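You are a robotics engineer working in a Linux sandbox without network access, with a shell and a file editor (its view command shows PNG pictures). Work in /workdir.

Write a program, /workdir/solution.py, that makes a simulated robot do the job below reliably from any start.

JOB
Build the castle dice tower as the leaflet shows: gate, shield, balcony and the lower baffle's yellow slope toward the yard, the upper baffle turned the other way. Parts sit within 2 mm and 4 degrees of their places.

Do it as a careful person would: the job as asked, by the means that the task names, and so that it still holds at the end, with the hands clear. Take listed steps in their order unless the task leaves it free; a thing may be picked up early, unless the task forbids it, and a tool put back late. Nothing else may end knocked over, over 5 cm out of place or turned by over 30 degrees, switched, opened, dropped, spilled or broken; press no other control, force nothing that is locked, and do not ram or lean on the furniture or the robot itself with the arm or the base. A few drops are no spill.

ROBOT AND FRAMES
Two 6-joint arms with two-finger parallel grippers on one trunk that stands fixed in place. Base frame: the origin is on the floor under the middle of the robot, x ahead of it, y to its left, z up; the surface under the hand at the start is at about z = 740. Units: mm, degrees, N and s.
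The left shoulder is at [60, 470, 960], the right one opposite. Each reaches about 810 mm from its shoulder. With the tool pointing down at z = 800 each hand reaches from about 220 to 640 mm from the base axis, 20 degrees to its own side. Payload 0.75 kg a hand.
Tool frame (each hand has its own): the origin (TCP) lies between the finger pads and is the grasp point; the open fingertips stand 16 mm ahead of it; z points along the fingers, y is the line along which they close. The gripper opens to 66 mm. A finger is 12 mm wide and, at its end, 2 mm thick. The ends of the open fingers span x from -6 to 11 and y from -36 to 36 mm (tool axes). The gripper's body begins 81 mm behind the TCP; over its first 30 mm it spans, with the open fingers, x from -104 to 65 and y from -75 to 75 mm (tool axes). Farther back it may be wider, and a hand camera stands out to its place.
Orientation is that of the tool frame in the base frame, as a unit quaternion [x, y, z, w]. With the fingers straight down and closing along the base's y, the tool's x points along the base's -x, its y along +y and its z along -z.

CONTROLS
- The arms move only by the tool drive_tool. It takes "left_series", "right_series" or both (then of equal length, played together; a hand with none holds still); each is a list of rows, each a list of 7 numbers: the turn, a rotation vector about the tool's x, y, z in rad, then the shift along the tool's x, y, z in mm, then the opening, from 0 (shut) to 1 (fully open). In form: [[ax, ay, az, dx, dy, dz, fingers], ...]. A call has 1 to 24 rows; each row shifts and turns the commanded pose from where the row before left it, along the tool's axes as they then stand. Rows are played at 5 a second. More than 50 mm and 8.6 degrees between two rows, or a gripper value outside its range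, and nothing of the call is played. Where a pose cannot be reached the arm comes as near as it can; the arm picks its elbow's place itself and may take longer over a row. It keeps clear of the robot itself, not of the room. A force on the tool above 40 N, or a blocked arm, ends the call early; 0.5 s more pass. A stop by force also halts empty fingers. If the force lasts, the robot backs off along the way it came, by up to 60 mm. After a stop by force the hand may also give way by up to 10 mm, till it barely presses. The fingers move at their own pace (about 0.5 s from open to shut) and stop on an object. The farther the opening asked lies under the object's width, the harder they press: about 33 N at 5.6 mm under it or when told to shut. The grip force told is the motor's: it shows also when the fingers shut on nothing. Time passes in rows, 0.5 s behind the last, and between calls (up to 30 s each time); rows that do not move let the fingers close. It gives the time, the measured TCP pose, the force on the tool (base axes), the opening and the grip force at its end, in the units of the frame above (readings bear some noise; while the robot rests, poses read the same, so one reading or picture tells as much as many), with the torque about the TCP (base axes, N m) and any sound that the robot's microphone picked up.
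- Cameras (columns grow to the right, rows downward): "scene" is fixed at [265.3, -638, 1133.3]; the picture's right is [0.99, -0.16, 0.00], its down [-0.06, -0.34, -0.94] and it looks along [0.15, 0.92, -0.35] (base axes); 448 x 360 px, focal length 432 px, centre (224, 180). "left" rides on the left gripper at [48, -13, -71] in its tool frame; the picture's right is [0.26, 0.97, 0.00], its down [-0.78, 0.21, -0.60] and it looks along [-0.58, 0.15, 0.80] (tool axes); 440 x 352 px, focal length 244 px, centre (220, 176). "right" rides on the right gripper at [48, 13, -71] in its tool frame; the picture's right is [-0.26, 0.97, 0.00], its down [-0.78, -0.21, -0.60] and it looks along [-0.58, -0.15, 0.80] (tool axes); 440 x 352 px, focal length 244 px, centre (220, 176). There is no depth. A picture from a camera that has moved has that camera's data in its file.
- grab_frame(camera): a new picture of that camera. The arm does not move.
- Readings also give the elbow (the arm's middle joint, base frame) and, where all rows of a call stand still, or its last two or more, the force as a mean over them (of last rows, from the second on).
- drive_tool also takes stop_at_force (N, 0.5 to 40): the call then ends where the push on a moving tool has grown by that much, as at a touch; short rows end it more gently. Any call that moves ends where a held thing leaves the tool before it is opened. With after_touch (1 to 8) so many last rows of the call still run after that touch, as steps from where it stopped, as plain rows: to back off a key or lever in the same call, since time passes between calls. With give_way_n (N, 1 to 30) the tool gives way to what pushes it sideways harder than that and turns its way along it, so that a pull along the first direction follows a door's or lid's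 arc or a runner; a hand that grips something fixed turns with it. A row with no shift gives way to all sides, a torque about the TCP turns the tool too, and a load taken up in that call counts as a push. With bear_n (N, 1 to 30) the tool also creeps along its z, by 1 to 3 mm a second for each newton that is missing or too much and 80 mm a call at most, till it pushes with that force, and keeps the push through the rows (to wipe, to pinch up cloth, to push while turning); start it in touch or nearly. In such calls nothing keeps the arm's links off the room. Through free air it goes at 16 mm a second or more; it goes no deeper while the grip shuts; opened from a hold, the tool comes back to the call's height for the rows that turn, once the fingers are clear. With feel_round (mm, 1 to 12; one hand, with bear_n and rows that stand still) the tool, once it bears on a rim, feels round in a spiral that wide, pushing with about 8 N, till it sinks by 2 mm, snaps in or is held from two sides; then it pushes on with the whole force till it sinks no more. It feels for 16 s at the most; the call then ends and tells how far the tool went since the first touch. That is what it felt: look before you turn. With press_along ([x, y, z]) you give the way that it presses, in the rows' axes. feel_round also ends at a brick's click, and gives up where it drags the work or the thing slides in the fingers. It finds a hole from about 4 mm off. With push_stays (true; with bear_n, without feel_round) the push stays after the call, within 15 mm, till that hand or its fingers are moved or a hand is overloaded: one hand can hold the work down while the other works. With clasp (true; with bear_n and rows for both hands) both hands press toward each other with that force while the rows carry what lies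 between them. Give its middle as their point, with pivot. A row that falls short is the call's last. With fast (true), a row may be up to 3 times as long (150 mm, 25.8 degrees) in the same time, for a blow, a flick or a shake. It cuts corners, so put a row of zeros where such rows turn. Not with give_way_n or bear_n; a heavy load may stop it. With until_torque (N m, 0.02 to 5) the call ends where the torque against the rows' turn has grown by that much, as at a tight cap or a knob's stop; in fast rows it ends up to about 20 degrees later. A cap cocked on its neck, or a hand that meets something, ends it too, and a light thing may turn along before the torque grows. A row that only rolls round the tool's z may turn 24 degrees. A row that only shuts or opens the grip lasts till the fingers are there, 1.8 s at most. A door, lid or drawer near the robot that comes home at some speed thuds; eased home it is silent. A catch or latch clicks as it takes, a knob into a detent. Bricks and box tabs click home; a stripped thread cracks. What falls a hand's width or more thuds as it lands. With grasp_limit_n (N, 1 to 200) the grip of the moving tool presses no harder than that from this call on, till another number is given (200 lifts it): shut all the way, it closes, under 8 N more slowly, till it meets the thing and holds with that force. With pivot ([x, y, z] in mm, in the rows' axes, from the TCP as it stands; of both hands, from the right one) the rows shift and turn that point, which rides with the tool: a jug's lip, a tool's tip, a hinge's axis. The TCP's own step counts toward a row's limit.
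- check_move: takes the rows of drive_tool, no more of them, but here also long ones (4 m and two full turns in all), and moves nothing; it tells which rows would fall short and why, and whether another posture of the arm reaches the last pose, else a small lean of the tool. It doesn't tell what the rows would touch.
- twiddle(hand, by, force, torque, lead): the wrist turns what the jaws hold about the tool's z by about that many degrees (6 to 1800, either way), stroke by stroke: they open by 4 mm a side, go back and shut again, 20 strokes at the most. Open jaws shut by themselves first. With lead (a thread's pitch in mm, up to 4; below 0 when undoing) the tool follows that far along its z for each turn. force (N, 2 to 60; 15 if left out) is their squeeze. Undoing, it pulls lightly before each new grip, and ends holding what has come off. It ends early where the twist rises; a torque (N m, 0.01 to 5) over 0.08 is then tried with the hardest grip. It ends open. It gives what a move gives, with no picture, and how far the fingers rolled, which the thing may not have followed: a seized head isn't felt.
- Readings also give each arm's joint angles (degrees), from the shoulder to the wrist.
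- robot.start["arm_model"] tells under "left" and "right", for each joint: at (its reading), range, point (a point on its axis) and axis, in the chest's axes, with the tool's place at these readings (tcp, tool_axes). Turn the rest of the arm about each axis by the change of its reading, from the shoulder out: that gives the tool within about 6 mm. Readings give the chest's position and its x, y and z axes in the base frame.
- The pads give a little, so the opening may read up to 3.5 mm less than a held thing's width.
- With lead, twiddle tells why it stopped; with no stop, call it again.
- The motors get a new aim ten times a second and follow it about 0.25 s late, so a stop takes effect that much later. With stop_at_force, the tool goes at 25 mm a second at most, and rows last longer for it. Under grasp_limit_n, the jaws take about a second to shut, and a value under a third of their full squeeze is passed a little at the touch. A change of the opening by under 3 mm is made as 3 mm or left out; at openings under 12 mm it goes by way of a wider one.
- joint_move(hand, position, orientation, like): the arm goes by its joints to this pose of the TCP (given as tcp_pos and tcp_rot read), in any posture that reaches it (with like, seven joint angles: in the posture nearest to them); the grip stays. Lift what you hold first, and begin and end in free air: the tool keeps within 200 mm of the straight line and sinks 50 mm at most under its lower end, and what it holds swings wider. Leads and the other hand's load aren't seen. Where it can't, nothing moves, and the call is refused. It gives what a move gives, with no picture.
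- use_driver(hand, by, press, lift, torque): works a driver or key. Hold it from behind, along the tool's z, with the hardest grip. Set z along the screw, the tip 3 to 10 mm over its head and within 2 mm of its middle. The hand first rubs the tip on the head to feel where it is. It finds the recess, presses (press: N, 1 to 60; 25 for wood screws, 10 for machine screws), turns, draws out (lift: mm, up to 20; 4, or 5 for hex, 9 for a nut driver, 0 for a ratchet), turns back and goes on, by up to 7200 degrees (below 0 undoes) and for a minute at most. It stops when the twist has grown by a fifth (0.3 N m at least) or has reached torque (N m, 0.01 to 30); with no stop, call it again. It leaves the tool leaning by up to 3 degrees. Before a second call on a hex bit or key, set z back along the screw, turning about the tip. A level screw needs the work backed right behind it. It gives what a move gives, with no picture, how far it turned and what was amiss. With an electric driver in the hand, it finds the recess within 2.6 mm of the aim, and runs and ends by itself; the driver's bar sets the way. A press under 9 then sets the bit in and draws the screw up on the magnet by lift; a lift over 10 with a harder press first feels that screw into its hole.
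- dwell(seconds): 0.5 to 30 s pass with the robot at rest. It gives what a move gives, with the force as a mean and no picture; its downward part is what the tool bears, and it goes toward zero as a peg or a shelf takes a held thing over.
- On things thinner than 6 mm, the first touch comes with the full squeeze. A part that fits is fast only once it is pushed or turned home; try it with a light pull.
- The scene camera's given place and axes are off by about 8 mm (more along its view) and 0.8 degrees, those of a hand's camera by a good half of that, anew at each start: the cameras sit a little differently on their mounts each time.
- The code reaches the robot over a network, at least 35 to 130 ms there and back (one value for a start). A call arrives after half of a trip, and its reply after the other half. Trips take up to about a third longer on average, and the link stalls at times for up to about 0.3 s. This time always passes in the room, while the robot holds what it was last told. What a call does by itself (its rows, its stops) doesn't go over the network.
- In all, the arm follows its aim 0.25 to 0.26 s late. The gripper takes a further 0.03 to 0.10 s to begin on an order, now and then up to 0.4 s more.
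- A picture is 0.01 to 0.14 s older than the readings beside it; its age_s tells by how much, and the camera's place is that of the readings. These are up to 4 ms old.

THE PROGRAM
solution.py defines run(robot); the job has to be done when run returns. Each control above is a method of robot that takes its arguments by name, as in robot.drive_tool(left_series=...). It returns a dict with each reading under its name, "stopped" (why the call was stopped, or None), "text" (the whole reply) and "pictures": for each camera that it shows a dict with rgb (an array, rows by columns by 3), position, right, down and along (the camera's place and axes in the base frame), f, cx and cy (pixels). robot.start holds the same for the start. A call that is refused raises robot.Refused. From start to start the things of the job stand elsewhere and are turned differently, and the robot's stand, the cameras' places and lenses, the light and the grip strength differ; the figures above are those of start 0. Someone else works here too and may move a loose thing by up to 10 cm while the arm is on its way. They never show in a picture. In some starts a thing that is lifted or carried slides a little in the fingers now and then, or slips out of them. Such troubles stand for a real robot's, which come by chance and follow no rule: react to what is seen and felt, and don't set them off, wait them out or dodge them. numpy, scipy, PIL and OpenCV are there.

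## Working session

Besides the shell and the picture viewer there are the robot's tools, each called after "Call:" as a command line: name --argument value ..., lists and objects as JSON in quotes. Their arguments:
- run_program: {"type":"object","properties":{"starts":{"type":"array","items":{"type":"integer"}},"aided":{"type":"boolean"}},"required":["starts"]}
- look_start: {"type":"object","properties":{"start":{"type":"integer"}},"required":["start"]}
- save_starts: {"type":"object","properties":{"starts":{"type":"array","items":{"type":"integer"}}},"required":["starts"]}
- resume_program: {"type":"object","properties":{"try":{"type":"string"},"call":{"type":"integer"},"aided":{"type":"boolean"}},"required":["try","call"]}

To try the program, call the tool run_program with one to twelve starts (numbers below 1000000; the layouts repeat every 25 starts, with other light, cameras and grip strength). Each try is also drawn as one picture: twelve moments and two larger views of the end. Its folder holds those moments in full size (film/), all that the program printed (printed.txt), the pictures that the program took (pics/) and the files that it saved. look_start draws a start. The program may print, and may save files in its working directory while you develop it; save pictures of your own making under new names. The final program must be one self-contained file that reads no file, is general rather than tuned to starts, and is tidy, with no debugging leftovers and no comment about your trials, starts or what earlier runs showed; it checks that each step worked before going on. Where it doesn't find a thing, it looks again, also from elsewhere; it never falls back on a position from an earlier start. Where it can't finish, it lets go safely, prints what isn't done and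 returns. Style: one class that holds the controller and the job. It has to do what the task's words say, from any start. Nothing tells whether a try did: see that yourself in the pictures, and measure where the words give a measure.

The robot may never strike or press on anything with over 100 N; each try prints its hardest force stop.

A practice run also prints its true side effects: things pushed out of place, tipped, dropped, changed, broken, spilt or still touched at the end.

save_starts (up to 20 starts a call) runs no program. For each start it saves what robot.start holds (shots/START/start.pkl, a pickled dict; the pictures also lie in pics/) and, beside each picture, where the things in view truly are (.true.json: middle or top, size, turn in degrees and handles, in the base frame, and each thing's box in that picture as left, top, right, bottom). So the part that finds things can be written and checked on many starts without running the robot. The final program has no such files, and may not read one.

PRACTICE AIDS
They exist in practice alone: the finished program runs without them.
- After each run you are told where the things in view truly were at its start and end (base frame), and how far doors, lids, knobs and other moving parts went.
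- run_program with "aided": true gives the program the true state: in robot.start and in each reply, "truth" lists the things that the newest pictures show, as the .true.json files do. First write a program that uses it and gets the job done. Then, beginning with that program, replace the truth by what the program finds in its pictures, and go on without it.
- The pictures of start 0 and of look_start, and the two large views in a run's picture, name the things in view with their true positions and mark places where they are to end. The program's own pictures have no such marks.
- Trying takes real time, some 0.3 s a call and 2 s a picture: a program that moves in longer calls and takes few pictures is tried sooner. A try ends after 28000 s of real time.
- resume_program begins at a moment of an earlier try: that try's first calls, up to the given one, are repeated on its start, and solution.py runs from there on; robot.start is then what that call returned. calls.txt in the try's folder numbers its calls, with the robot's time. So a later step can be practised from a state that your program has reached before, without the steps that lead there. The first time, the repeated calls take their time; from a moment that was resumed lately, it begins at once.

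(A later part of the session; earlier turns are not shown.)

```bash
cd /workdir && ls && wc -l src/*.py && cat mk.sh && cat cfg.json && cat wrap.py && cat drive.py && cat ed.py
```

```text
__pycache__
ba.py
ba2.py
ba3.py
castle.py
cfg.json
coll.py
crop.py
desc.py
dev.py
drive.py
drive_job.py
ed.py
fing.py
h.py
lk.py
mk.sh
pics
plan.py
rep.py
runs
shapes.py
sheet.py
shots
show.py
sm.sh
solution.py
src
start0
survey_solution.py
t1.py
t10.py
t11.py
t12.py
t13.py
t14.py
t15.py
t16.py
t17.py
t18.py
t2.py
t3.py
t4.py
t5.py
t6.py
t7.py
t8.py
t9.py
tmp
tries.py
vis.py
wrap.py
   68 src/a_head.py
  160 src/b_shapes.py
  134 src/c_kin.py
  268 src/d_vis.py
  278 src/e_est.py
  263 src/f_move.py
  432 src/g_job.py
 1603 total
#!/bin/bash
cd /workdir; cat src/[a-z]_*.py > castle.py
{"actions":40,"troubles":6,"resume":"","repeat":2}
# development wrapper: logs, checkpoints, resume
import os,sys,pickle,time,json,traceback,copyreg,io
os.environ['OMP_NUM_THREADS']=os.environ['OPENBLAS_NUM_THREADS']='1'
from h import *
ALL={**MODELS,**{('f',k):v for k,v in FINGERS.items()}}
class P(pickle.Pickler):
    def persistent_id(s,o):
        for k,v in ALL.items():
            if o is v: return k
        if isinstance(o,(Rob,io.IOBase)): return 'x'
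class U(pickle.Unpickler):
    def persistent_load(s,k): return ALL.get(k)
def thin(pic):
    d={k:v for k,v in vars(pic).items() if k not in('rgb','tint','odds')}; return Bag(**d)
def fatten(pic):
    vars(pic).update(vars(make_picture(pic.shot,pic.arm.table))); return pic
def dump(c,f):
    pics=c.pictures; ap={s:getattr(a,'picture',None) for s,a in c.arms.items()}
    c.pictures=[thin(p) for p in pics]
    for s,a in c.arms.items(): a.picture=thin(ap[s]) if ap[s] else None
    with open(f,'wb') as o: P(o).dump(vars(c))
    c.pictures=pics
    for s,a in c.arms.items(): a.picture=ap[s]
def undump(f,cls=None):
    c=object.__new__(cls or Castle); vars(c).update(U(open(f,'rb')).load())
    for p in c.pictures+[a.picture for a in c.arms.values() if a.picture]: fatten(p)
    return c
class Rob:
    def __init__(s,r,n=0): s.r=r; s.n=n; s.start=r.start; s.Refused=r.Refused; s.truth=None; s.last=r.start
    def __getattr__(s,k):
        f=getattr(s.r,k)
        def g(**a):
            s.n+=1; o=f(**a)
            if k=='grab_frame': s.truth=o.get('truth')
            else: s.last=o
            return o
        return g
def F(v): return ' '.join(str(np.round(x,2)) if not isinstance(x,str) else x for x in v)
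class Dev(Castle):
    def trace(s,*v): print(f'  [{s.robot.n} {s.clock:.0f}s]',F(v),file=s.log,flush=True)
    def note(s,t): print(f'[{s.robot.n} {s.clock:.0f}s {time.time()-s.t0:.0f}r]',t,file=s.log,flush=True)
    def look(s,arm):
        pic=s.snap(arm); s.k+=1
        # state before the picture is used, for replay
        keep=s.pictures; s.pictures=[]; maps=s.backdrop,s.room,s.headroom; s.backdrop=s.room=s.headroom=None
        s.raw=pic; s.truth=s.robot.truth; dump(s,f'look{s.k:03d}.pkl'); s.pictures=keep; s.backdrop,s.room,s.headroom=maps; s.raw=None
        before=arm.held.T if arm.held else None
        s.develop(pic); s.trace(f'look{s.k}',*(['held',arm.held.quality,untwist(arm.held.T@inverse(before))] if arm.held else []))
        return pic
    def observe(s,pic,body):
        m=s.measure(pic,body)
        if m.verdict=='found': s.absorb(m)
        if s.k and (getattr(s,'focus',None)==body.slot or m.verdict=='absent' or m.verdict=='found' and (getattr(s,'focus',None) is None or np.abs(m.offset[:3]).max()>3)):
            s.trace('    ',body.kind,m.verdict,*([m.fit.quality,m.match.score/max(1,m.match.visible),int(m.fit.length),m.offset] if getattr(m,'fit',None) else []))
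        return m.verdict
    def sight(s,arm,body):
        s.focus=body.slot
        try: return super().sight(arm,body)
        finally: s.focus=None
    def settle(s,arm,T,point,slack,tries,free=True):
        n=s.robot.n; e0=untwist(inverse(T@point)@s.tool(arm)@point); r=super().settle(arm,T,point,slack,tries,free)
        s.trace('  settle',s.robot.n-n,e0,'>',untwist(inverse(T@point)@s.tool(arm)@point),r); return r
    def seat(s,arm,place):
        for i in range(s.repeat):
            super().seat(arm,place); s.withdraw(arm)
        return super().seat(arm,place)
    def advance(s):
        dump(s,f'ck{s.robot.n:04d}.pkl'); super().advance()
def run(robot):
    cfg=json.load(open('/workdir/cfg.json')); rob=Rob(robot); t0=time.time()
    if robot.start['clock']>0.5:
        c=undump(cfg['resume'],Dev); rob.n=int(cfg['resume'][-8:-4]); c.robot=rob; c.read(robot.start); c.resumed=True
    else: c=Dev(rob); c.k=0; c.resumed=False; c.room=None
    c.log=open('log.txt','w'); c.t0=t0; c.repeat=cfg.get('repeat',0)
    try: exec(open('/workdir/drive.py').read(),{**globals(),'c':c,'cfg':cfg})
    except Exception: traceback.print_exc(file=c.log); print(traceback.format_exc()[-300:])
    dump(c,f'ck{rob.n:04d}.pkl'); c.note('end'); print('calls',rob.n,'real %.0f'%(time.time()-t0),'members',[len(b.members) for b in c.bodies if b.kind=='yard'])
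if not c.resumed: c.begin()
c.note('found '+' '.join(f"{b.kind}({b.T[0,3]:.0f},{b.T[1,3]:.0f},{heading(b.T):.0f};{b.lead:.0f})" for b in c.bodies))
tr=0
for i in range(cfg['actions']):
    if c.done(): break
    try: c.advance()
    except Trouble as t:
        c.note('TROUBLE '+str(t)); tr+=1
        if tr>=cfg.get('troubles',3): break
def sub(f,a,b):
    f='/workdir/src/'+f; s=open(f).read(); assert a in s,(f,a); open(f,'w').write(s.replace(a,b))
def cut(f,a,b,new):
    f='/workdir/src/'+f; s=open(f).read(); i=s.index(a); j=s.index(b,i) if b else len(s); open(f,'w').write(s[:i]+new+s[j:])
D,E,M,G,K,B='d_vis.py','e_est.py','f_move.py','g_job.py','c_kin.py','b_shapes.py'
```

```bash
cd /workdir && cat src/a_*.py src/b_*.py
```

```text
"""Builds the castle dice tower with two arms and their hand cameras.

Parts are found by matching their shapes to the pictures. One Kalman filter holds the parts'
poses and the errors of both arms, so every look also calibrates the arm that took it.
Units are mm and degrees; a pose is a 4 x 4 matrix; a twist is a shift and a rotation vector.
"""
import heapq
import itertools
from types import SimpleNamespace as Bag

import cv2
import numpy as np
from scipy.ndimage import distance_transform_edt, map_coordinates
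from scipy.optimize import minimize
from scipy.spatial import ConvexHull
from scipy.spatial.transform import Rotation


# ---------------------------------------------------------------- poses

def pose(position=(0, 0, 0), rotation=np.eye(3)):
    position, rotation = np.asarray(position, float), np.asarray(rotation)
    T = np.zeros(np.broadcast_shapes(position.shape[:-1], rotation.shape[:-2]) + (4, 4))
    T[..., :3, :3], T[..., :3, 3], T[..., 3, 3] = rotation, position, 1
    return T


def shift(x=0, y=0, z=0):
    return pose(np.stack(np.broadcast_arrays(x, y, z), -1))


def turn(axis, degrees):
    i, j = {"x": (1, 2), "y": (2, 0), "z": (0, 1)}[axis]
    c, s = np.cos(np.radians(degrees)), np.sin(np.radians(degrees))
    T = np.zeros(np.shape(degrees) + (4, 4)) + np.eye(4)
    T[..., i, i], T[..., i, j], T[..., j, i], T[..., j, j] = c, -s, s, c
    return T


def inverse(T):
    back = np.swapaxes(T[..., :3, :3], -1, -2)
    return pose(-(back @ T[..., :3, 3:])[..., 0], back)


def apply(T, points):
    return np.asarray(points) @ np.swapaxes(T[..., :3, :3], -1, -2) + (T[..., None, :3, 3] if T.ndim > 2 else T[:3, 3])


def twist(d):
    return pose(d[..., :3], Rotation.from_rotvec(np.radians(d[..., 3:])).as_matrix())


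def untwist(T):
    return np.concatenate([T[..., :3, 3], np.degrees(Rotation.from_matrix(T[..., :3, :3]).as_rotvec())], -1)


def heading(T):
    return np.degrees(np.arctan2(T[..., 1, 0], T[..., 0, 0]))


def wrap(degrees):
    return (degrees + 180) % 360 - 180


def norm(v):
    return np.linalg.norm(v, axis=-1)


# ---------------------------------------------------------------- shapes of the parts (front = -y)

GREEN, STONE, WOOD, YELLOW, BEIGE, RED, BLUE, FINGER = range(8)
DIM = dict(a=27, b=33, wall=5.3, ledge=2.3, lip=5, ch=1.6, hg=40, hs=28, hb=16.2, skirt=2, rebz=5.5, arch=16.35, archz=17,
           sl_z0=21.6, sl_y1=2.7, sl_z1=7, sl_t=2, bal_x=14.2, bal_y=42, bal_z0=5.4, bal_z1=15.7, bal_t=2.35,
           sh_x=7.1, sh_z1=24.1, sh_zm=12.7, sh_z0=4.1, ra=21.6, rb=27.55, rh=30.7, r0=4.4, rflat=6.2,
           cz=15.5, cin=1.9, cw=5.3, cwz=29, cmz=34, cy=-8.1, rim_y=32.2, cm=4.1, cms=14.02, cmy0=-55.9, gy=-3.9,
           bz0=5.1, bz1=15, bmz=21, bmt=5, bmw=4.5, bmx=24.5, bmy=16, blk=16.2, blkz=21.9, pegr=3.55, pegz=29.9, pegc=0.8, bin=7.15,
           tr=7.95, tz=20.9, trr=10, tcz=35.7, ttz=41.3, ttr=1.5)


def block(x0, x1, y0, y1, z0, z1, paint=STONE):
    return np.array(list(itertools.product((x0, x1), (y0, y1), (z0, z1))), float), paint


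def ring(a, b, profile, paint=STONE, sides=range(4)):
    """Mitred walls round the half sizes a x b; the profile lists (inset, height)."""
    corners = [(-1, -1), (1, -1), (1, 1), (-1, 1), (-1, -1)]
    return [(np.array([(sx * (a - o), sy * (b - o), z) for sx, sy in corners[k:k + 2] for o, z in profile], float), paint)
            for k in sides]


def wall(a, b, thickness, z0, z1, paint=STONE, sides=range(4)):
    return ring(a, b, [(0, z0), (thickness, z0), (thickness, z1), (0, z1)], paint, sides)


def prism(axis, start, end, outline, paint):
    return np.array([np.insert(p, axis, s) for p in np.array(outline, float) for s in (start, end)]), paint


def lathe(x, y, profile, paint=STONE, facets=20):
    angles = np.arange(facets) * 2 * np.pi / facets
    return np.array([(x + r * np.cos(a), y + r * np.sin(a), z) for r, z in profile for a in angles]), paint


def part_pieces(dim=DIM):
    """Each kind of part as a list of convex pieces (corner points, paint)."""
    p = Bag(**dim)

    def lip(z, paint=STONE):
        top = z + p.lip
        return ring(p.a, p.b, [(p.wall, z), (p.ledge, z), (p.ledge, top - p.ch), (p.ledge + p.ch, top), (p.wall, top)], paint)

    def storey(height, paint=STONE, sides=range(4)):
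        return (wall(p.a, p.b, p.skirt, 0, p.rebz, paint, sides) + wall(p.a, p.b, p.wall, p.rebz, height, paint, sides)
                + lip(height, paint))

    gate = storey(p.hg, sides=(1, 2, 3))
    for s in (-1, 1):
        gate += [block(s * p.arch, s * p.a, -p.b, p.wall - p.b, p.rebz, p.hg), block(s * p.arch, s * p.a, -p.b, p.skirt - p.b, 0, p.rebz)]
    arch = [(p.arch * np.cos(a), p.archz + p.arch * np.sin(a)) for a in np.linspace(0, np.pi, 7)]
    gate += [prism(1, -p.b, p.wall - p.b, [u, v, (u[0], p.hg), (v[0], p.hg)], STONE) for u, v in zip(arch, arch[1:])]

    slope = [(y, z - d) for y, z in ((p.wall - p.b, p.sl_z0), (p.sl_y1, p.sl_z1)) for d in (0, p.sl_t)]
    baffle = storey(p.hb, WOOD) + [prism(0, p.wall - p.a, p.a - p.wall, slope, YELLOW)]

    arms = [(-p.sh_x, p.sh_z1), (p.sh_x, p.sh_z1), (p.sh_x, p.sh_zm), (0, p.sh_z0), (-p.sh_x, p.sh_zm)]
    shield = storey(p.hs) + [prism(1, -p.b - 0.5, -p.b, arms, RED)]

    balcony = storey(p.hs) + [block(-p.bal_x, p.bal_x, -p.bal_y, -p.b, p.bal_z0, p.bal_z0 + 2, BLUE),
                              block(-p.bal_x, p.bal_x, -p.bal_y, p.bal_t - p.bal_y, p.bal_z0 + 2, p.bal_z1, BLUE)]
    balcony += [block(s * p.bal_x, s * (p.bal_x - p.bal_t), p.bal_t - p.bal_y, -p.b, p.bal_z0 + 2, p.bal_z1, BLUE) for s in (-1, 1)]

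    ramp = [prism(0, -p.ra, p.ra, [(-p.rb, 0), (p.rb, 0), (p.rb, p.rh), (p.rb - p.rflat, p.rh), (-p.rb, p.r0)], BEIGE)]

    x, y = 48 - p.cin, p.cin - 76
    yard = [block(-48, 48, -76, 76, 0, p.cz), block(-x, x, y, y + p.cw, p.cz, p.cwz)]
    yard += [block(k * p.cms - p.cm, k * p.cms + p.cm, y, y + p.cw, p.cwz, p.cmz) for k in range(-3, 4)]
    for s in (-1, 1):
        yard.append(block(s * x, s * (x - p.cw), y + p.cw, p.cy, p.cz, p.cwz))
        yard += [block(s * x, s * (x - p.cw), m - p.cm, m + p.cm, p.cwz, p.cmz) for m in p.cmy0 + p.cms * np.arange(4)]
    yard.append(block(p.cw - x, x - p.cw, y + p.cw, p.gy, p.cz, p.cz + 0.2, GREEN))
    yard += [(points + [0, p.rim_y, 0], paint) for points, paint in lip(p.cz)]

    crown = wall(p.a, p.b, p.skirt, 0, p.bz0) + wall(29, 35, p.bin, p.bz0, p.bz1)
    for s, along_x, along_y in ((-1, (-1, -1 / 3, 1 / 3, 1), (-1, 0, 1)), (1, (-1, -1 / 3, 1 / 3), (-1, 0))):
        crown += [block(k * p.bmx - p.bmw, k * p.bmx + p.bmw, s * 35, s * (35 - p.bmt), p.bz1, p.bmz) for k in along_x]
        crown += [block(s * 29, s * (29 - p.bmt), k * p.bmy - p.bmw, k * p.bmy + p.bmw, p.bz1, p.bmz) for k in along_y]
    crown += [block(29 - p.blk, 29, 35 - p.blk, 35, p.bz1, p.blkz),
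              lathe(29 - p.blk / 2, 35 - p.blk / 2, [(p.pegr, p.blkz), (p.pegr, p.pegz - p.pegc), (p.pegr - p.pegc, p.pegz)])]

    turret = [lathe(0, 0, [(p.tr, 0), (p.tr, p.tz)]), lathe(0, 0, [(p.trr, p.tz), (p.ttr, p.tcz)], RED),
              lathe(0, 0, [(p.ttr, p.tcz), (0.3, p.ttz)], YELLOW, 6)]
    return dict(yard=yard, ramp=ramp, gate=gate, baffle=baffle, shield=shield, balcony=balcony, crown=crown, turret=turret)


def finger_pieces(side):
    blade = [(x, y, 16) for x in (-1.9, 8.1) for y in (0.1, 1.4)] + [(x, y, -40) for x in (-20.6, 19.6) for y in (4.9, 24.4)]
    knuckle = [(x, y, z) for y in (4.5, 28)
               for x, z in ((19.6, -40), (27, -48), (29, -55), (27, -61), (21, -66), (21, -81), (-22, -81), (-25, -55), (-20.6, -40))]
    return [(np.array(points) * [1, side, 1], FINGER) for points in (blade, knuckle)]


def make_model(pieces, spacing=1.5):
    """Face planes for ray casting, and points along every edge that can show."""
    m = Bag(points=[points for points, _ in pieces], paint=np.array([paint for _, paint in pieces]))
    planes, rows, first = [], [], 0
    for points in m.points:
        hull = ConvexHull(points)
        normals = hull.equations[:, :3]
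        planes.append(hull.equations[np.unique(hull.equations.round(4) + 0.0, axis=0, return_index=True)[1]])
        for f, k in np.ndindex(hull.neighbors.shape):
            g = hull.neighbors[f, k]
            if g > f and normals[f] @ normals[g] < 0.9999:
                i, j = np.delete(hull.simplices[f], k)
                n, edge = max(1, round(norm(points[i] - points[j]) / spacing)), len(rows)
                rows += [(edge, first + i, first + j, (s + 0.5) / n, *normals[f], *normals[g]) for s in range(n)]
        first += len(points)
    most = max(map(len, planes))
    m.planes = np.array([np.vstack([q] + [q[:1]] * (most - len(q))) for q in planes])
    m.corners = np.vstack(m.points)
    m.centre, m.half = (m.corners.max(0) + m.corners.min(0)) / 2, np.ptp(m.corners, axis=0) / 2

    rows = np.array(rows)
    (edge, i, j), share, n1, n2 = rows[:, :3].astype(int).T, rows[:, 3:4], rows[:, 4:7], rows[:, 7:]
    along = m.corners[j] - m.corners[i]
    p, along = m.corners[i] + share * along, along / norm(along)[:, None]
    around = []
    for a in np.arange(12) * np.pi / 6 + 0.13:
        probe = p + 0.05 * (np.cos(a) * n1 + np.sin(a) * np.cross(along, n1))
        within = (np.einsum("pkj,nj->npk", m.planes[:, :, :3], probe) + m.planes[:, :, 3] < 0).all(2)
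        around.append(np.where(within, m.paint, -1).max(1))
    around = np.array(around).T
    filled, smooth = (around >= 0).sum(1), (n1 * n2).sum(1) > 0.93
    two_paints = np.where(around >= 0, around, 99).min(1) != around.max(1)
    k = np.flatnonzero((filled < 12) & ((filled != 6) | two_paints | smooth))
    k = k[np.sort(np.unique(np.round(p[k] / 0.05).astype(int), axis=0, return_index=True)[1])]
    m.p, m.along, m.edge, m.n1, m.n2, m.smooth = p[k], along[k], edge[k], n1[k], n2[k], smooth[k]
    m.i, m.j, m.share = i[k], j[k], share[k]
    return m


def distance_to(model, points):
    """Distance from points (in the model's frame) to the model; 0 inside it."""
    if not hasattr(model, "distances"):
        model.low = model.corners.min(0) - 15.5
        cells = np.stack(np.meshgrid(*map(np.arange, model.low, model.corners.max(0) + 16), indexing="ij"), -1)
        empty = np.ones(cells.shape[:3], bool)
        for corners, planes in zip(model.points, model.planes):
            box = tuple(map(slice, (corners.min(0) - model.low).astype(int), (corners.max(0) - model.low + 2).astype(int)))
            empty[box] &= (cells[box] @ planes[:, :3].T + planes[:, 3] > 0.01).any(-1)
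        model.distances = np.maximum(distance_transform_edt(empty) - 0.5, 0)
    cell = points - model.low
    nearest = np.clip(np.rint(cell), 0, np.subtract(model.distances.shape, 1)).astype(int)
    return model.distances[tuple(np.moveaxis(nearest, -1, 0))] + 0.7 * np.maximum(norm(cell - nearest) - 0.9, 0)


def skin(model, spacing=16):
    """Points all over a model's hull."""
    corners = model.corners[ConvexHull(model.corners).vertices]
    points = np.vstack([corners, model.p, model.centre + model.half * np.mgrid[-1:1:5j, -1:1:7j, -1:-1:1j].reshape(3, -1).T])
    points = points[np.argsort(-norm((points - model.centre) / model.half), kind="stable")]
    return points[np.unique(np.floor((points - model.centre) / spacing), axis=0, return_index=True)[1]]


MODELS = {kind: make_model(pieces) for kind, pieces in part_pieces().items()}
SKINS = {kind: skin(model) for kind, model in MODELS.items()}
FINGERS = {side: make_model(finger_pieces(side)) for side in (1, -1)}
```

```bash
cd /workdir && cat src/c_*.py src/d_*.py
```

```text
# ---------------------------------------------------------------- arm geometry

TABLE_Z = 740
STAND_EDGE = (186, 835)  # x and z of the front edge of the slab that carries the arms
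UPPER_ARM, FOREARM, HAND, CRANK = 305.9, 300.0, 199.7, 11.31
SHOULDERS = {"left": np.array([60, 470, 960.0]), "right": np.array([60, -470, 960.0])}
JOINT_MIN = np.array([-120, -103, 18, -110, 8, -174])
JOINT_MAX = np.array([120, 70, 175, 110, 125, 174])
DOWN = turn("y", 180)


def links(side, q):
    """Poses of elbow, wrist and tool for the joint angles q."""
    q = np.moveaxis(np.asarray(q, float), -1, 0)
    elbow = pose(SHOULDERS[side]) @ turn("z", q[0]) @ turn("y", q[1] + CRANK) @ shift(z=UPPER_ARM)
    wrist = elbow @ turn("y", q[2] - CRANK) @ shift(z=FOREARM)
    return elbow, wrist, wrist @ turn("z", q[3]) @ turn("y", q[4]) @ turn("z", q[5]) @ shift(z=HAND)


def joints_for(side, T):
    """Joint angles for the tool pose T, elbow up; NaN where it is out of reach."""
    x, y, z = np.moveaxis(T[..., :3, 3] - HAND * T[..., :3, 2] - SHOULDERS[side], -1, 0)
    r = np.hypot(x, y)
    d = np.hypot(r, z)
    d = np.where(d < UPPER_ARM + FOREARM, d, np.nan)
    upper = np.arctan2(r, z) - np.arccos(np.clip((UPPER_ARM ** 2 + d * d - FOREARM ** 2) / (2 * UPPER_ARM * d), -1, 1))
    fore = np.degrees(np.arctan2(r - UPPER_ARM * np.sin(upper), z - UPPER_ARM * np.cos(upper)))
    swing, lift = np.degrees(np.arctan2(y, x)), np.degrees(upper) - CRANK
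    M = turn("y", -fore) @ turn("z", -swing) @ T
    wrist = np.arctan2(M[..., 1, 2], M[..., 0, 2]), np.arccos(np.clip(M[..., 2, 2], -1, 1)), np.arctan2(M[..., 2, 1], -M[..., 2, 0])
    return np.stack([swing, lift, fore - lift, *np.degrees(wrist)], -1)


def within_limits(q, spare=0):
    return ((q > JOINT_MIN + spare) & (q < JOINT_MAX - spare)).all(-1)


def bending(q, errors):
    """How far the joints truly are from their readings: fixed offsets and sag under the arm's weight."""
    upper, fore = np.sin(np.radians(q[..., 1] + CRANK)), np.sin(np.radians(q[..., 1] + q[..., 2]))
    hand = np.sin(np.radians(q[..., 1] + q[..., 2] + q[..., 4]))
    load = np.stack([0 * hand, upper + 0.7 * fore + 0.2 * hand - 1, fore + 0.3 * hand - 1, 0 * hand, hand, 0 * hand], -1)
    return errors[..., :6] + errors[..., 6:12] * load


def true_tool(side, q, errors):
    """Tool pose at the readings q, given the arm's errors: offsets, sag, place of shoulder and of fingers."""
    base = pose(SHOULDERS[side]) @ twist(errors[..., 12:18]) @ pose(-SHOULDERS[side])
    return base @ links(side, q + bending(q, errors))[2] @ twist(errors[..., 18:])


def readings_for(side, T, errors):
    """Inverse of true_tool."""
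    base = pose(SHOULDERS[side]) @ twist(errors[12:18]) @ pose(-SHOULDERS[side])
    q = joints_for(side, inverse(base) @ T @ inverse(twist(errors[18:])))
    return q - bending(q - bending(q, errors), errors)


def hand_points(gap):
    """Balls (tool frame; x, y, z, radius) that cover the fingers, the camera and the gripper's body."""
    balls = [(54, y, -80, 24) for y in (-13, 13)] + [(0, 0, z, 58) for z in (-140, -170, -200)]
    balls += [(x, y, -81, 9) for x in np.linspace(-104, 65, 10) for y in np.linspace(-75, 75, 9)]
    balls += [(x, y, -115, 9) for x in np.linspace(-104, 65, 5) for y in np.linspace(-75, 75, 5)]
    for z in (16, 12, 8, 4, 0, -5, -10, -16, -24, -34, -46, -62):
        s = (16 - max(z, -46)) / 56
        balls += [(x, side * (gap / 2 + y), z, 2.5 + 3 * s) for side in (1, -1)
                  for x in np.linspace(-2.5 - 18.7 * s, 8.5 + 11.5 * s, 3) for y in (4.8 * s, 2 + 23 * s)]
    return np.array(balls)


def make_grips(rows):
    """Ways to hold a part, each from the fingertips' middle in the part's frame and the tool's heading and lean.

    A grip with skew or roll comes at the part askew; the closing fingers then turn the part into line.
    """
    x, y, z, yaw, lean, skew, roll, width, opening, cost = np.array(rows, float).T
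    leaning = DOWN @ turn("y", lean)
    held = inverse(shift(x, y, z) @ turn("z", yaw) @ leaning @ shift(-3, 0, -16))
    approach = shift(x, y, z) @ turn("z", yaw + skew) @ leaning @ turn("x", roll) @ shift(-3, 0, -16)
    cost += np.abs(lean) / 10 + np.abs(skew) / 5 + np.abs(roll) / 4 + 3 * (roll != 0)
    return [Bag(held=h, approach=a, width=w, opening=o, cost=c) for h, a, w, o, c in zip(held, approach, width, opening, cost)]


# Grips across a part: place along it, height of the fingertips and width.
ACROSS = dict(gate=(0, 22, 54), baffle=(0, 5, 54), shield=(0, 12, 54), balcony=(0, 12, 54), crown=(0, 9, 58),
              ramp=(15, 9, 43), turret=(0, 9, 20))
# Height of the fingertips when they pinch a wall.
PINCH = dict(yard=20, gate=34, baffle=8, shield=19, balcony=19, crown=9)


def fitting_grips(kind):
    """Upright or nearly upright grips across a part, as used to put it on the tower."""
    y, z, width = ACROSS[kind]
    yaws = range(0, 360, 30) if kind == "turret" else (90, 270)
    return make_grips([(0, y, z + abs(lean) / 10, yaw, lean, 0, 0, width, min(66, width + 20), 0)
                       for lean in (0, 12, -12) for yaw in yaws])


def moving_grips(kind):
    """All grips for moving a part about the table: across it or on a wall, upright or leaning for reach."""
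    def both_ways(*values):
        return sorted({0, *values, *np.negative(values)})

    thickness = 7 if kind == "crown" else 5
    a, b = 22 + thickness / 2, 28 + thickness / 2
    walls = [(-43.7, -24, 90), (43.7, -24, 90), (0, -71.7, 0)] if kind == "yard" else [(a, 0, 90), (-a, 0, 90), (0, b, 0), (0, -b, 0)]
    rows = []
    for lean, flip in itertools.product(both_ways(15, 25, 33, 40, 45, 49), (0, 180)):
        lowest = 4 + 6 * abs(np.sin(np.radians(lean)))
        if kind in PINCH:
            z = max(PINCH[kind], lowest + 16 * (kind == "yard"))
            for x, y, yaw in walls:
                rows += [(x + along * (not yaw), y + along * bool(yaw), z, yaw + flip, lean, skew, 0, thickness, 24, 2 + abs(along) / 30)
                         for along in both_ways(7, 14) for skew in both_ways(12, 22, 30)]
                rows += [(x, y, max(z, 13), yaw + flip, lean, 0, roll, thickness, 24, 2)
                         for roll in both_ways(20, 28, 36, 42) if roll and kind != "yard"]
        if kind == "turret":
            z = 17 - 8 * np.cos(np.radians(2 * lean))
            rows += [(0, 0, z, yaw + flip, lean, 0, 0, 20, 40, 0) for yaw in range(0, 180, 15)]
        elif kind == "ramp":
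            rows += [(0, y, max(9, lowest + 0.55 * abs(roll)), 90 + flip, lean, skew, roll, 43, 66, abs(y - 15) / 30)
                     for y in (8, 15, 21) for skew in both_ways(12, 22, 30) for roll in both_ways(12, 20)]
        elif kind != "yard":
            _, z, width = ACROSS[kind]
            rows += [(0, y, max(z, lowest), 90 + flip, lean, skew, 0, width, 66, abs(y) / 30)
                     for y in both_ways(10, 18) for skew in both_ways(66 - width)]
    return make_grips(rows)


STOCK = dict(yard=1, ramp=1, gate=1, baffle=2, shield=1, balcony=1, crown=1, turret=1)
FITTING_GRIPS = {kind: fitting_grips(kind) for kind in ACROSS}
MOVING_GRIPS = {kind: moving_grips(kind) for kind in STOCK}


# ---------------------------------------------------------------- pictures
# A "scene" is a list of (model, pose in the camera's frame).

# Per paint: brightness, green against red, blue against both; logarithmic and relative to the table.
TINTS = np.array([[-0.2, 0.02, -0.02], [-0.25, -0.3, -0.055], [-0.8, -0.6, -0.52], [0.05, -0.49, -0.92], [0.25, -0.38, -0.25],
                  [-0.55, -1.15, -0.55], [-0.75, 0.12, 0.62], [-1.4, -0.3, -0.05]])
TINT_SPREAD = np.array([[0.8, 0.07, 0.07], [0.8, 0.065, 0.06], [0.45, 0.1, 0.14], [0.35, 0.08, 0.17], [0.4, 0.06, 0.06],
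                        [0.5, 0.22, 0.16], [0.6, 0.2, 0.2]])


RGB_TO_TINT = np.array([[1 / 3, -1, -0.5], [1 / 3, 1, -0.5], [1 / 3, 0, 1]], np.float32)


def log_colours(rgb):
    return np.log(np.asarray(rgb, np.float32) + 6) @ RGB_TO_TINT


def table_colour(shots):
    colours = np.concatenate([log_colours(shot["rgb"]).reshape(-1, 3) for shot in shots])
    colours = colours[(colours[:, 0] > 4.2) & (colours[:, 1] > 0.2) & (colours[:, 2] < 0.3)]
    return np.median(colours, 0).astype(np.float32)


def make_picture(shot, table):
    """A picture with its colours taken relative to the table's, and each pixel's odds for each paint."""
    rgb = np.asarray(shot["rgb"], np.float32)
    soft = cv2.GaussianBlur(log_colours(rgb) - table, (0, 0), 0.6)
    odds = np.stack([(1 + (((soft - mean) / spread) ** 2).sum(-1) / 4) ** -3.5 for mean, spread in zip(TINTS, TINT_SPREAD)])
    return Bag(rgb=rgb, odds=(odds / odds.sum(0)).astype(np.float32), f=float(shot["f"]),
               middle=np.array([shot["cx"], shot["cy"]]) - 0.5, size=np.array(rgb.shape[1::-1]))


def project(pic, points):
    return points[..., :2] / points[..., 2:] * pic.f + pic.middle


def rays(pic, pixels):
    return np.concatenate([(pixels - pic.middle) / pic.f, np.ones(np.shape(pixels)[:-1] + (1,))], -1)


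def cast(pic, scene, pixels):
    """What shows at these pixels: inverse depth, index in the scene, paint and surface normal."""
    ray = rays(pic, pixels).T.astype(np.float32)
    n = len(pixels)
    near, who, paint, normal = np.zeros(n, np.float32), np.full(n, -1), np.full(n, GREEN), np.zeros((n, 3))
    for k, (m, T) in enumerate(scene):
        normals = m.planes[:, :, :3] @ T[:3, :3].T
        offsets = m.planes[:, :, 3] - normals @ T[:3, 3]
        facing = offsets > 0
        slopes = (-normals / np.where(np.abs(offsets) < 1e-6, -1e-6, offsets)[:, :, None]).astype(np.float32)
        corners, starts = apply(T, m.corners), np.cumsum([0] + [len(p) for p in m.points[:-1]])
        flat = corners[:, :2] / np.maximum(corners[:, 2:], 1e-3)
        ahead = np.minimum.reduceat(corners[:, 2], starts)[:, None] > 1
        low = np.where(ahead, np.minimum.reduceat(flat, starts), -9)
        high = np.where(ahead, np.maximum.reduceat(flat, starts), 9)
        some = (low < ray[:2].max(1, initial=-9)).all(1) & (high > ray[:2].min(1, initial=9)).all(1) & facing.any(1)
        for j in np.flatnonzero(some):
            s = np.flatnonzero((ray[0] > low[j, 0]) & (ray[0] < high[j, 0]) & (ray[1] > low[j, 1]) & (ray[1] < high[j, 1]))
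            crossing = slopes[j] @ ray[:, s]
            front = crossing[facing[j]]
            entry = front.min(0)
            hit = (entry > crossing[~facing[j]].max(0, initial=0)) & (entry > near[s])
            s = s[hit]
            near[s], who[s], paint[s] = entry[hit], k, m.paint[j]
            normal[s] = normals[j, facing[j]][front[:, hit].argmin(0)]
    return near, who, paint, normal


def grid(low, high, step):
    return np.stack(np.meshgrid(np.arange(low[0], high[0], step), np.arange(low[1], high[1], step)), -1)


def covered(pic, scene, grow=7):
    """Mask of the pixels that the scene covers, a little grown."""
    pixels = grid((1.5, 1.5), pic.size, 4)
    hit = (cast(pic, scene, pixels.reshape(-1, 2))[1] >= 0).reshape(pixels.shape[:2]).astype(np.uint8)
    return cv2.dilate(cv2.resize(hit, tuple(pic.size), interpolation=cv2.INTER_NEAREST), np.ones((grow, grow), np.uint8)) > 0


def select(bag, keep):
    return Bag(**{name: values[keep] for name, values in vars(bag).items()})


def outline(pic, scene, wanted):
    """Visible edge points of the wanted things, with the change of colour expected across each."""
    found = []
    for k in wanted:
        m, T = scene[k]
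        points = apply(T, m.p)
        f1, f2 = (((n @ T[:3, :3].T) * points).sum(1) < 0 for n in (m.n1, m.n2))
        i = np.flatnonzero(np.where(m.smooth, f1 != f2, f1 | f2) & (points[:, 2] > 15))
        found.append((np.full(len(i), k), i, m.edge[i] + 100000 * k, points[i], m.along[i] @ T[:3, :3].T))
    e = Bag(**dict(zip(("thing", "index", "edge", "point", "along"), map(np.concatenate, zip(*found)))))
    e.pixel = project(pic, e.point)
    tangent = project(pic, e.point + e.along) - e.pixel
    e.normal = tangent[:, ::-1] * [-1, 1] / (norm(tangent)[:, None] + 1e-9)
    e.weight = np.minimum(1.5 * norm(tangent), 3)
    e = select(e, ((e.pixel > 3) & (e.pixel < pic.size - 4)).all(1))

    offsets = (-0.05, 0.05, -1, 1, -4, 4)
    near, _, paint, normal = (x.reshape(len(offsets), len(e.pixel), *x.shape[1:])
                              for x in cast(pic, scene, np.concatenate([e.pixel + o * e.normal for o in offsets])))
    e.hue = TINTS[paint[3], 1:] - TINTS[paint[2], 1:]
    e.light = np.where(paint[2] == paint[3], (normal[3] - normal[2]) @ pic.up, 0)
    step = np.abs(1 / np.maximum(near[2], 1e-4) - 1 / np.maximum(near[3], 1e-4))
    shows = (paint[2] != paint[3]) | (norm(normal[2] - normal[3]) > 0.3) | (step > 2.5)
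    e.weight *= np.where(paint[2] != paint[3], 1.5, 0.4 + 0.8 * np.minimum(np.abs(e.light), 1))
    return select(e, shows & (np.maximum(near[0], near[1]) < 1 / (e.point[:, 2] - 0.6)) & ~(paint[2:] == FINGER).any(0))


def evidence(pic, e, reach):
    """For offsets along each edge point's normal: how well an edge there suits, and its raw strength."""
    offsets = np.arange(-reach - 0.5, reach + 0.51, 0.5)
    at = (e.pixel[:, None] + offsets[:, None] * e.normal[:, None]).astype(np.float32)
    values = cv2.remap(pic.rgb, at[..., 0], at[..., 1], cv2.INTER_LINEAR, borderMode=cv2.BORDER_REPLICATE)
    level = cv2.GaussianBlur(values, (0, 1), 8, borderType=cv2.BORDER_REPLICATE) + 6
    single = (values[:, 2:] - values[:, :-2]) / level[:, 1:-1] @ RGB_TO_TINT
    slope, count = single.copy(), np.ones(len(single))
    for s in (1, 2):
        same = (e.edge[s:] == e.edge[:-s]) & (e.index[s:] - e.index[:-s] == s) & (e.hue[s:] == e.hue[:-s]).all(1)
        for mine, other in ((slice(s, None), slice(-s)), (slice(-s), slice(s, None))):
            slope[mine] += single[other] * same[:, None, None]
            count[mine] += same
    slope /= count[:, None, None]
    contrast = norm(e.hue)[:, None]
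    by_hue = 3 * np.maximum(np.einsum("ntc,nc->nt", slope[..., 1:], e.hue), 0) / np.maximum(contrast, 0.25) ** 2
    wrong_way = slope[..., 0] * e.light[:, None] < 0
    by_light = 6 * np.abs(slope[..., 0]) * np.where(wrong_way & (np.abs(e.light) > 0.5)[:, None], 0.25, 1)
    strength = np.where(contrast > 0, by_hue, by_light).astype(np.float32)
    top = np.maximum(cv2.dilate(strength, np.ones((1, 5), np.uint8)), 1e-6)
    return offsets[1:-1], strength ** 2 / top / (top + 0.5), strength


def edge_motion(pic, e, T):
    """How the edge points move along their normals for a twist of the frame T."""
    pull = np.c_[e.normal, -(e.normal * e.point[:, :2]).sum(1) / e.point[:, 2]] * (pic.f / e.point[:, 2:])
    return np.c_[pull @ T[:3, :3], np.radians(np.cross(e.point - T[:3, 3], pull) @ T[:3, :3])]


def search(offsets, score, motion, weight, cov):
    """The twist that best puts the edges on the evidence, by annealed sampling from its prior."""
    rng = np.random.default_rng(0)
    root = np.linalg.cholesky(cov)
    rows = rng.permutation(len(motion))[:350]
    motion, weight = motion[rows] @ root, weight[rows] / weight[rows].sum()
    gains, axes = np.linalg.eigh((motion.T * weight) @ motion)
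    best = np.zeros((1, 6))
    for blur, spread, count, keep in ((3.2, 99, 1200, 40), (2, 1.5, 1000, 24), (1.2, 0.7, 700, 12), (0.6, 0.35, 400, 1)):
        table = cv2.GaussianBlur(score[rows], (0, 1), blur)
        table[:, [0, -1]] = table.mean(1, keepdims=True)
        steps = rng.standard_normal((count, 6)) * np.minimum(1, spread / np.sqrt(np.maximum(gains, 1e-9)))
        z = np.vstack([best, best[rng.integers(len(best), size=count)] + steps @ axes.T])
        cells = np.clip(np.rint((z @ motion.T - offsets[0]) * 2), 0, len(offsets) - 1).astype(int)
        merit = table[np.arange(len(rows)), cells] @ weight - 0.004 * (z * z).sum(1)
        best = z[np.argsort(-merit)[:keep]]
    return root @ best[0]


def nearest_peaks(offsets, score, strength, expected, width):
    pull = score * np.exp(-0.5 * ((offsets - expected[:, None]) / width) ** 2)
    pull = pull[:, 1:-1] * (strength[:, 1:-1] >= np.maximum(strength[:, 2:], strength[:, :-2]))
    rows, i = np.arange(len(pull)), pull.argmax(1)
    a, b, c = (strength[rows, i + k] for k in range(3))
    return offsets[i + 1] + 0.25 * np.clip((a - c) / np.minimum(a - 2 * b + c, -1e-6), -1, 1), pull[rows, i]


def fit(pic, members, T, others, cov):
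    """Moves a rigid group of (model, pose in the group) from the pose T onto the picture's edges.

    Gives the new pose, the share of edges found, and the normal equations of the edges alone.
    """
    start, wanted = T, range(len(members))
    for narrowing in (1, 0.25, 0.06):
        e = outline(pic, [(m, T @ place) for m, place in members] + others, wanted)
        if e.weight.sum() < 25:
            return None
        motion = edge_motion(pic, e, T)
        spread = np.sqrt(narrowing * np.einsum("ni,ij,nj->n", motion, cov, motion).max())
        offsets, score, strength = evidence(pic, e, int(np.clip(2.5 * spread, 4, 36)))
        d = search(offsets, score, motion, e.weight, cov * narrowing) if spread > 0.8 else np.zeros(6)
        prior = np.linalg.inv(cov)
        for width in (1.2, 0.9, 0.7):
            at, found = nearest_peaks(offsets, score, strength, motion @ d, width)
            weighted = motion.T * (found * e.weight / 4)
            info, pull = weighted @ motion, weighted @ at
            d = np.linalg.solve(info + prior, pull - prior @ untwist(inverse(start) @ T))
        T = T @ twist(d)
    return Bag(T=T, quality=found @ e.weight / e.weight.sum(), length=e.weight.sum(), info=info, pull=pull - info @ d)


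def paint_match(pic, scene, hidden, reach=0, mercy=0):
    """Slides the scene's paints over the picture by up to reach pixels; a wrong paint counts for `mercy`.

    Gives the best shift, the area explained there, and the visible and whole areas (pixels).
    """
    corners = np.vstack([apply(T, m.corners) for m, T in scene])
    nothing = Bag(shift=np.zeros(2), score=0, visible=0, area=1)
    if corners[:, 2].max() < 30:
        return nothing
    corners = project(pic, np.maximum(corners, [-np.inf, -np.inf, 1]))
    low, high = np.maximum(corners.min(0), -reach - 60), np.minimum(corners.max(0), pic.size + reach + 60)
    if (high - low).min() < 3:
        return nothing
    step = max(1, np.sqrt((high - low).prod()) / 45)
    pixels = grid(low, high, step)
    paints = cast(pic, scene, pixels.reshape(-1, 2))[2].reshape(pixels.shape[:2])
    pad = int(np.ceil(reach / step))
    at = (low + step * grid((-pad, -pad), np.add(paints.shape[::-1], pad), 1)).astype(np.float32)
    shown = cv2.remap((~hidden).astype(np.float32), at[..., 0], at[..., 1], cv2.INTER_NEAREST)
    scores = np.zeros((2 * pad + 1, 2 * pad + 1), np.float32)
    for paint in set(np.unique(paints)) - {GREEN}:
        gain = cv2.remap((1 - mercy) * pic.odds[paint] + mercy - (1 + mercy) * pic.odds[GREEN], at[..., 0], at[..., 1], cv2.INTER_LINEAR)
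        scores += cv2.matchTemplate(gain * shown, (paints == paint).astype(np.float32), cv2.TM_CCORR)
    row, column = np.unravel_index(scores.argmax(), scores.shape)
    solid = paints != GREEN
    visible = (shown[row:row + len(solid), column:column + solid.shape[1]] * solid).sum()
    return Bag(shift=step * np.array([column - pad, row - pad]), score=scores.max() * step ** 2,
               visible=visible * step ** 2, area=max(1, solid.sum()) * step ** 2)


def slid(pic, T, centre, pixels):
    """The pose T, moved across the picture so that the point centre shifts by so many pixels."""
    return shift(*(pixels * apply(T, centre)[2] / pic.f)) @ T


def nominal_mount(side):
    s = 1 if side == "left" else -1
    axes = [[0.256 * s, 0.9667, 0], [-0.7757, 0.2054 * s, -0.5968], [-0.5769, 0.1528 * s, 0.8024]]
    return pose((48, -13 * s, -71), Rotation.from_matrix(np.transpose(axes)).as_matrix())


def finger_scene(mount, gap):
    return [(model, inverse(mount) @ shift(y=side * gap / 2)) for side, model in FINGERS.items()]


def find_mount(pic, side, gap):
    """Pose of a hand's camera in its tool frame, from the outline of the fingers."""
    nominal = nominal_mount(side)
    points, ahead = [], []
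    for flip in ([1, 1, 1], [1, -1, 1]):
        for a, b, n in (((-1.9, 0.1, 16), (-14, 3.2, -20), 25), ((-1.9, 0.1, 16), (8.1, 0.1, 16), 7),
                        ((8.1, 1.4, 16), (14.5, 14.2, -15), 25)):
            line = np.linspace(a, b, n) + [0, gap / 2, 0]
            points.append(line * flip)
            ahead.append((line + 0.01 * np.subtract(b, a)) * flip)
    points, ahead = np.vstack(points), np.vstack(ahead)
    core = np.array([3, gap / 2 + 6, -10]) * np.c_[np.ones(len(points)), np.sign(points[:, 1]), np.ones(len(points))]

    def cost(d, image, width):
        d = np.r_[d, np.zeros(6 - len(d))] * [1, 1, 1, 0.06, 0.06, 0.06]
        pixel, further, inner = project(pic, apply(inverse(nominal @ twist(d)), np.array([points, ahead, core])))
        normal = (further - pixel)[:, ::-1] * [-1, 1] / norm(further - pixel)[:, None]
        normal *= np.sign(((pixel - inner) * normal).sum(1))[:, None]
        out, within = (map_coordinates(image, (pixel + o * normal).T[::-1], order=1, mode="nearest") for o in (width, -width))
        return -np.tanh(out - within).mean() + 0.0005 * ((d[:3] / 6) ** 2).sum() + 0.002 * ((d[3:] / 0.4) ** 2).sum()

    d = np.zeros(3)
    for width, method, count in ((16, "Powell", 3), (6, "Powell", 3), (2.5, "Powell", 3), (1, "BFGS", 6)):
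        image = cv2.GaussianBlur(log_colours(pic.rgb)[..., 0], (0, 0), 0.7 * width)
        d = minimize(cost, np.r_[d, np.zeros(count - len(d))], args=(image, width), method=method).x
    return nominal @ twist(d * [1, 1, 1, 0.06, 0.06, 0.06])


def on_map(values, points):
    column, row = np.moveaxis(np.nan_to_num((points[..., :2] - MAP_LOW) / CELL + 0.5).clip(0, 9999).astype(int), -1, 0)
    return values[np.minimum(row, len(values) - 1), np.minimum(column, values.shape[1] - 1)]
```

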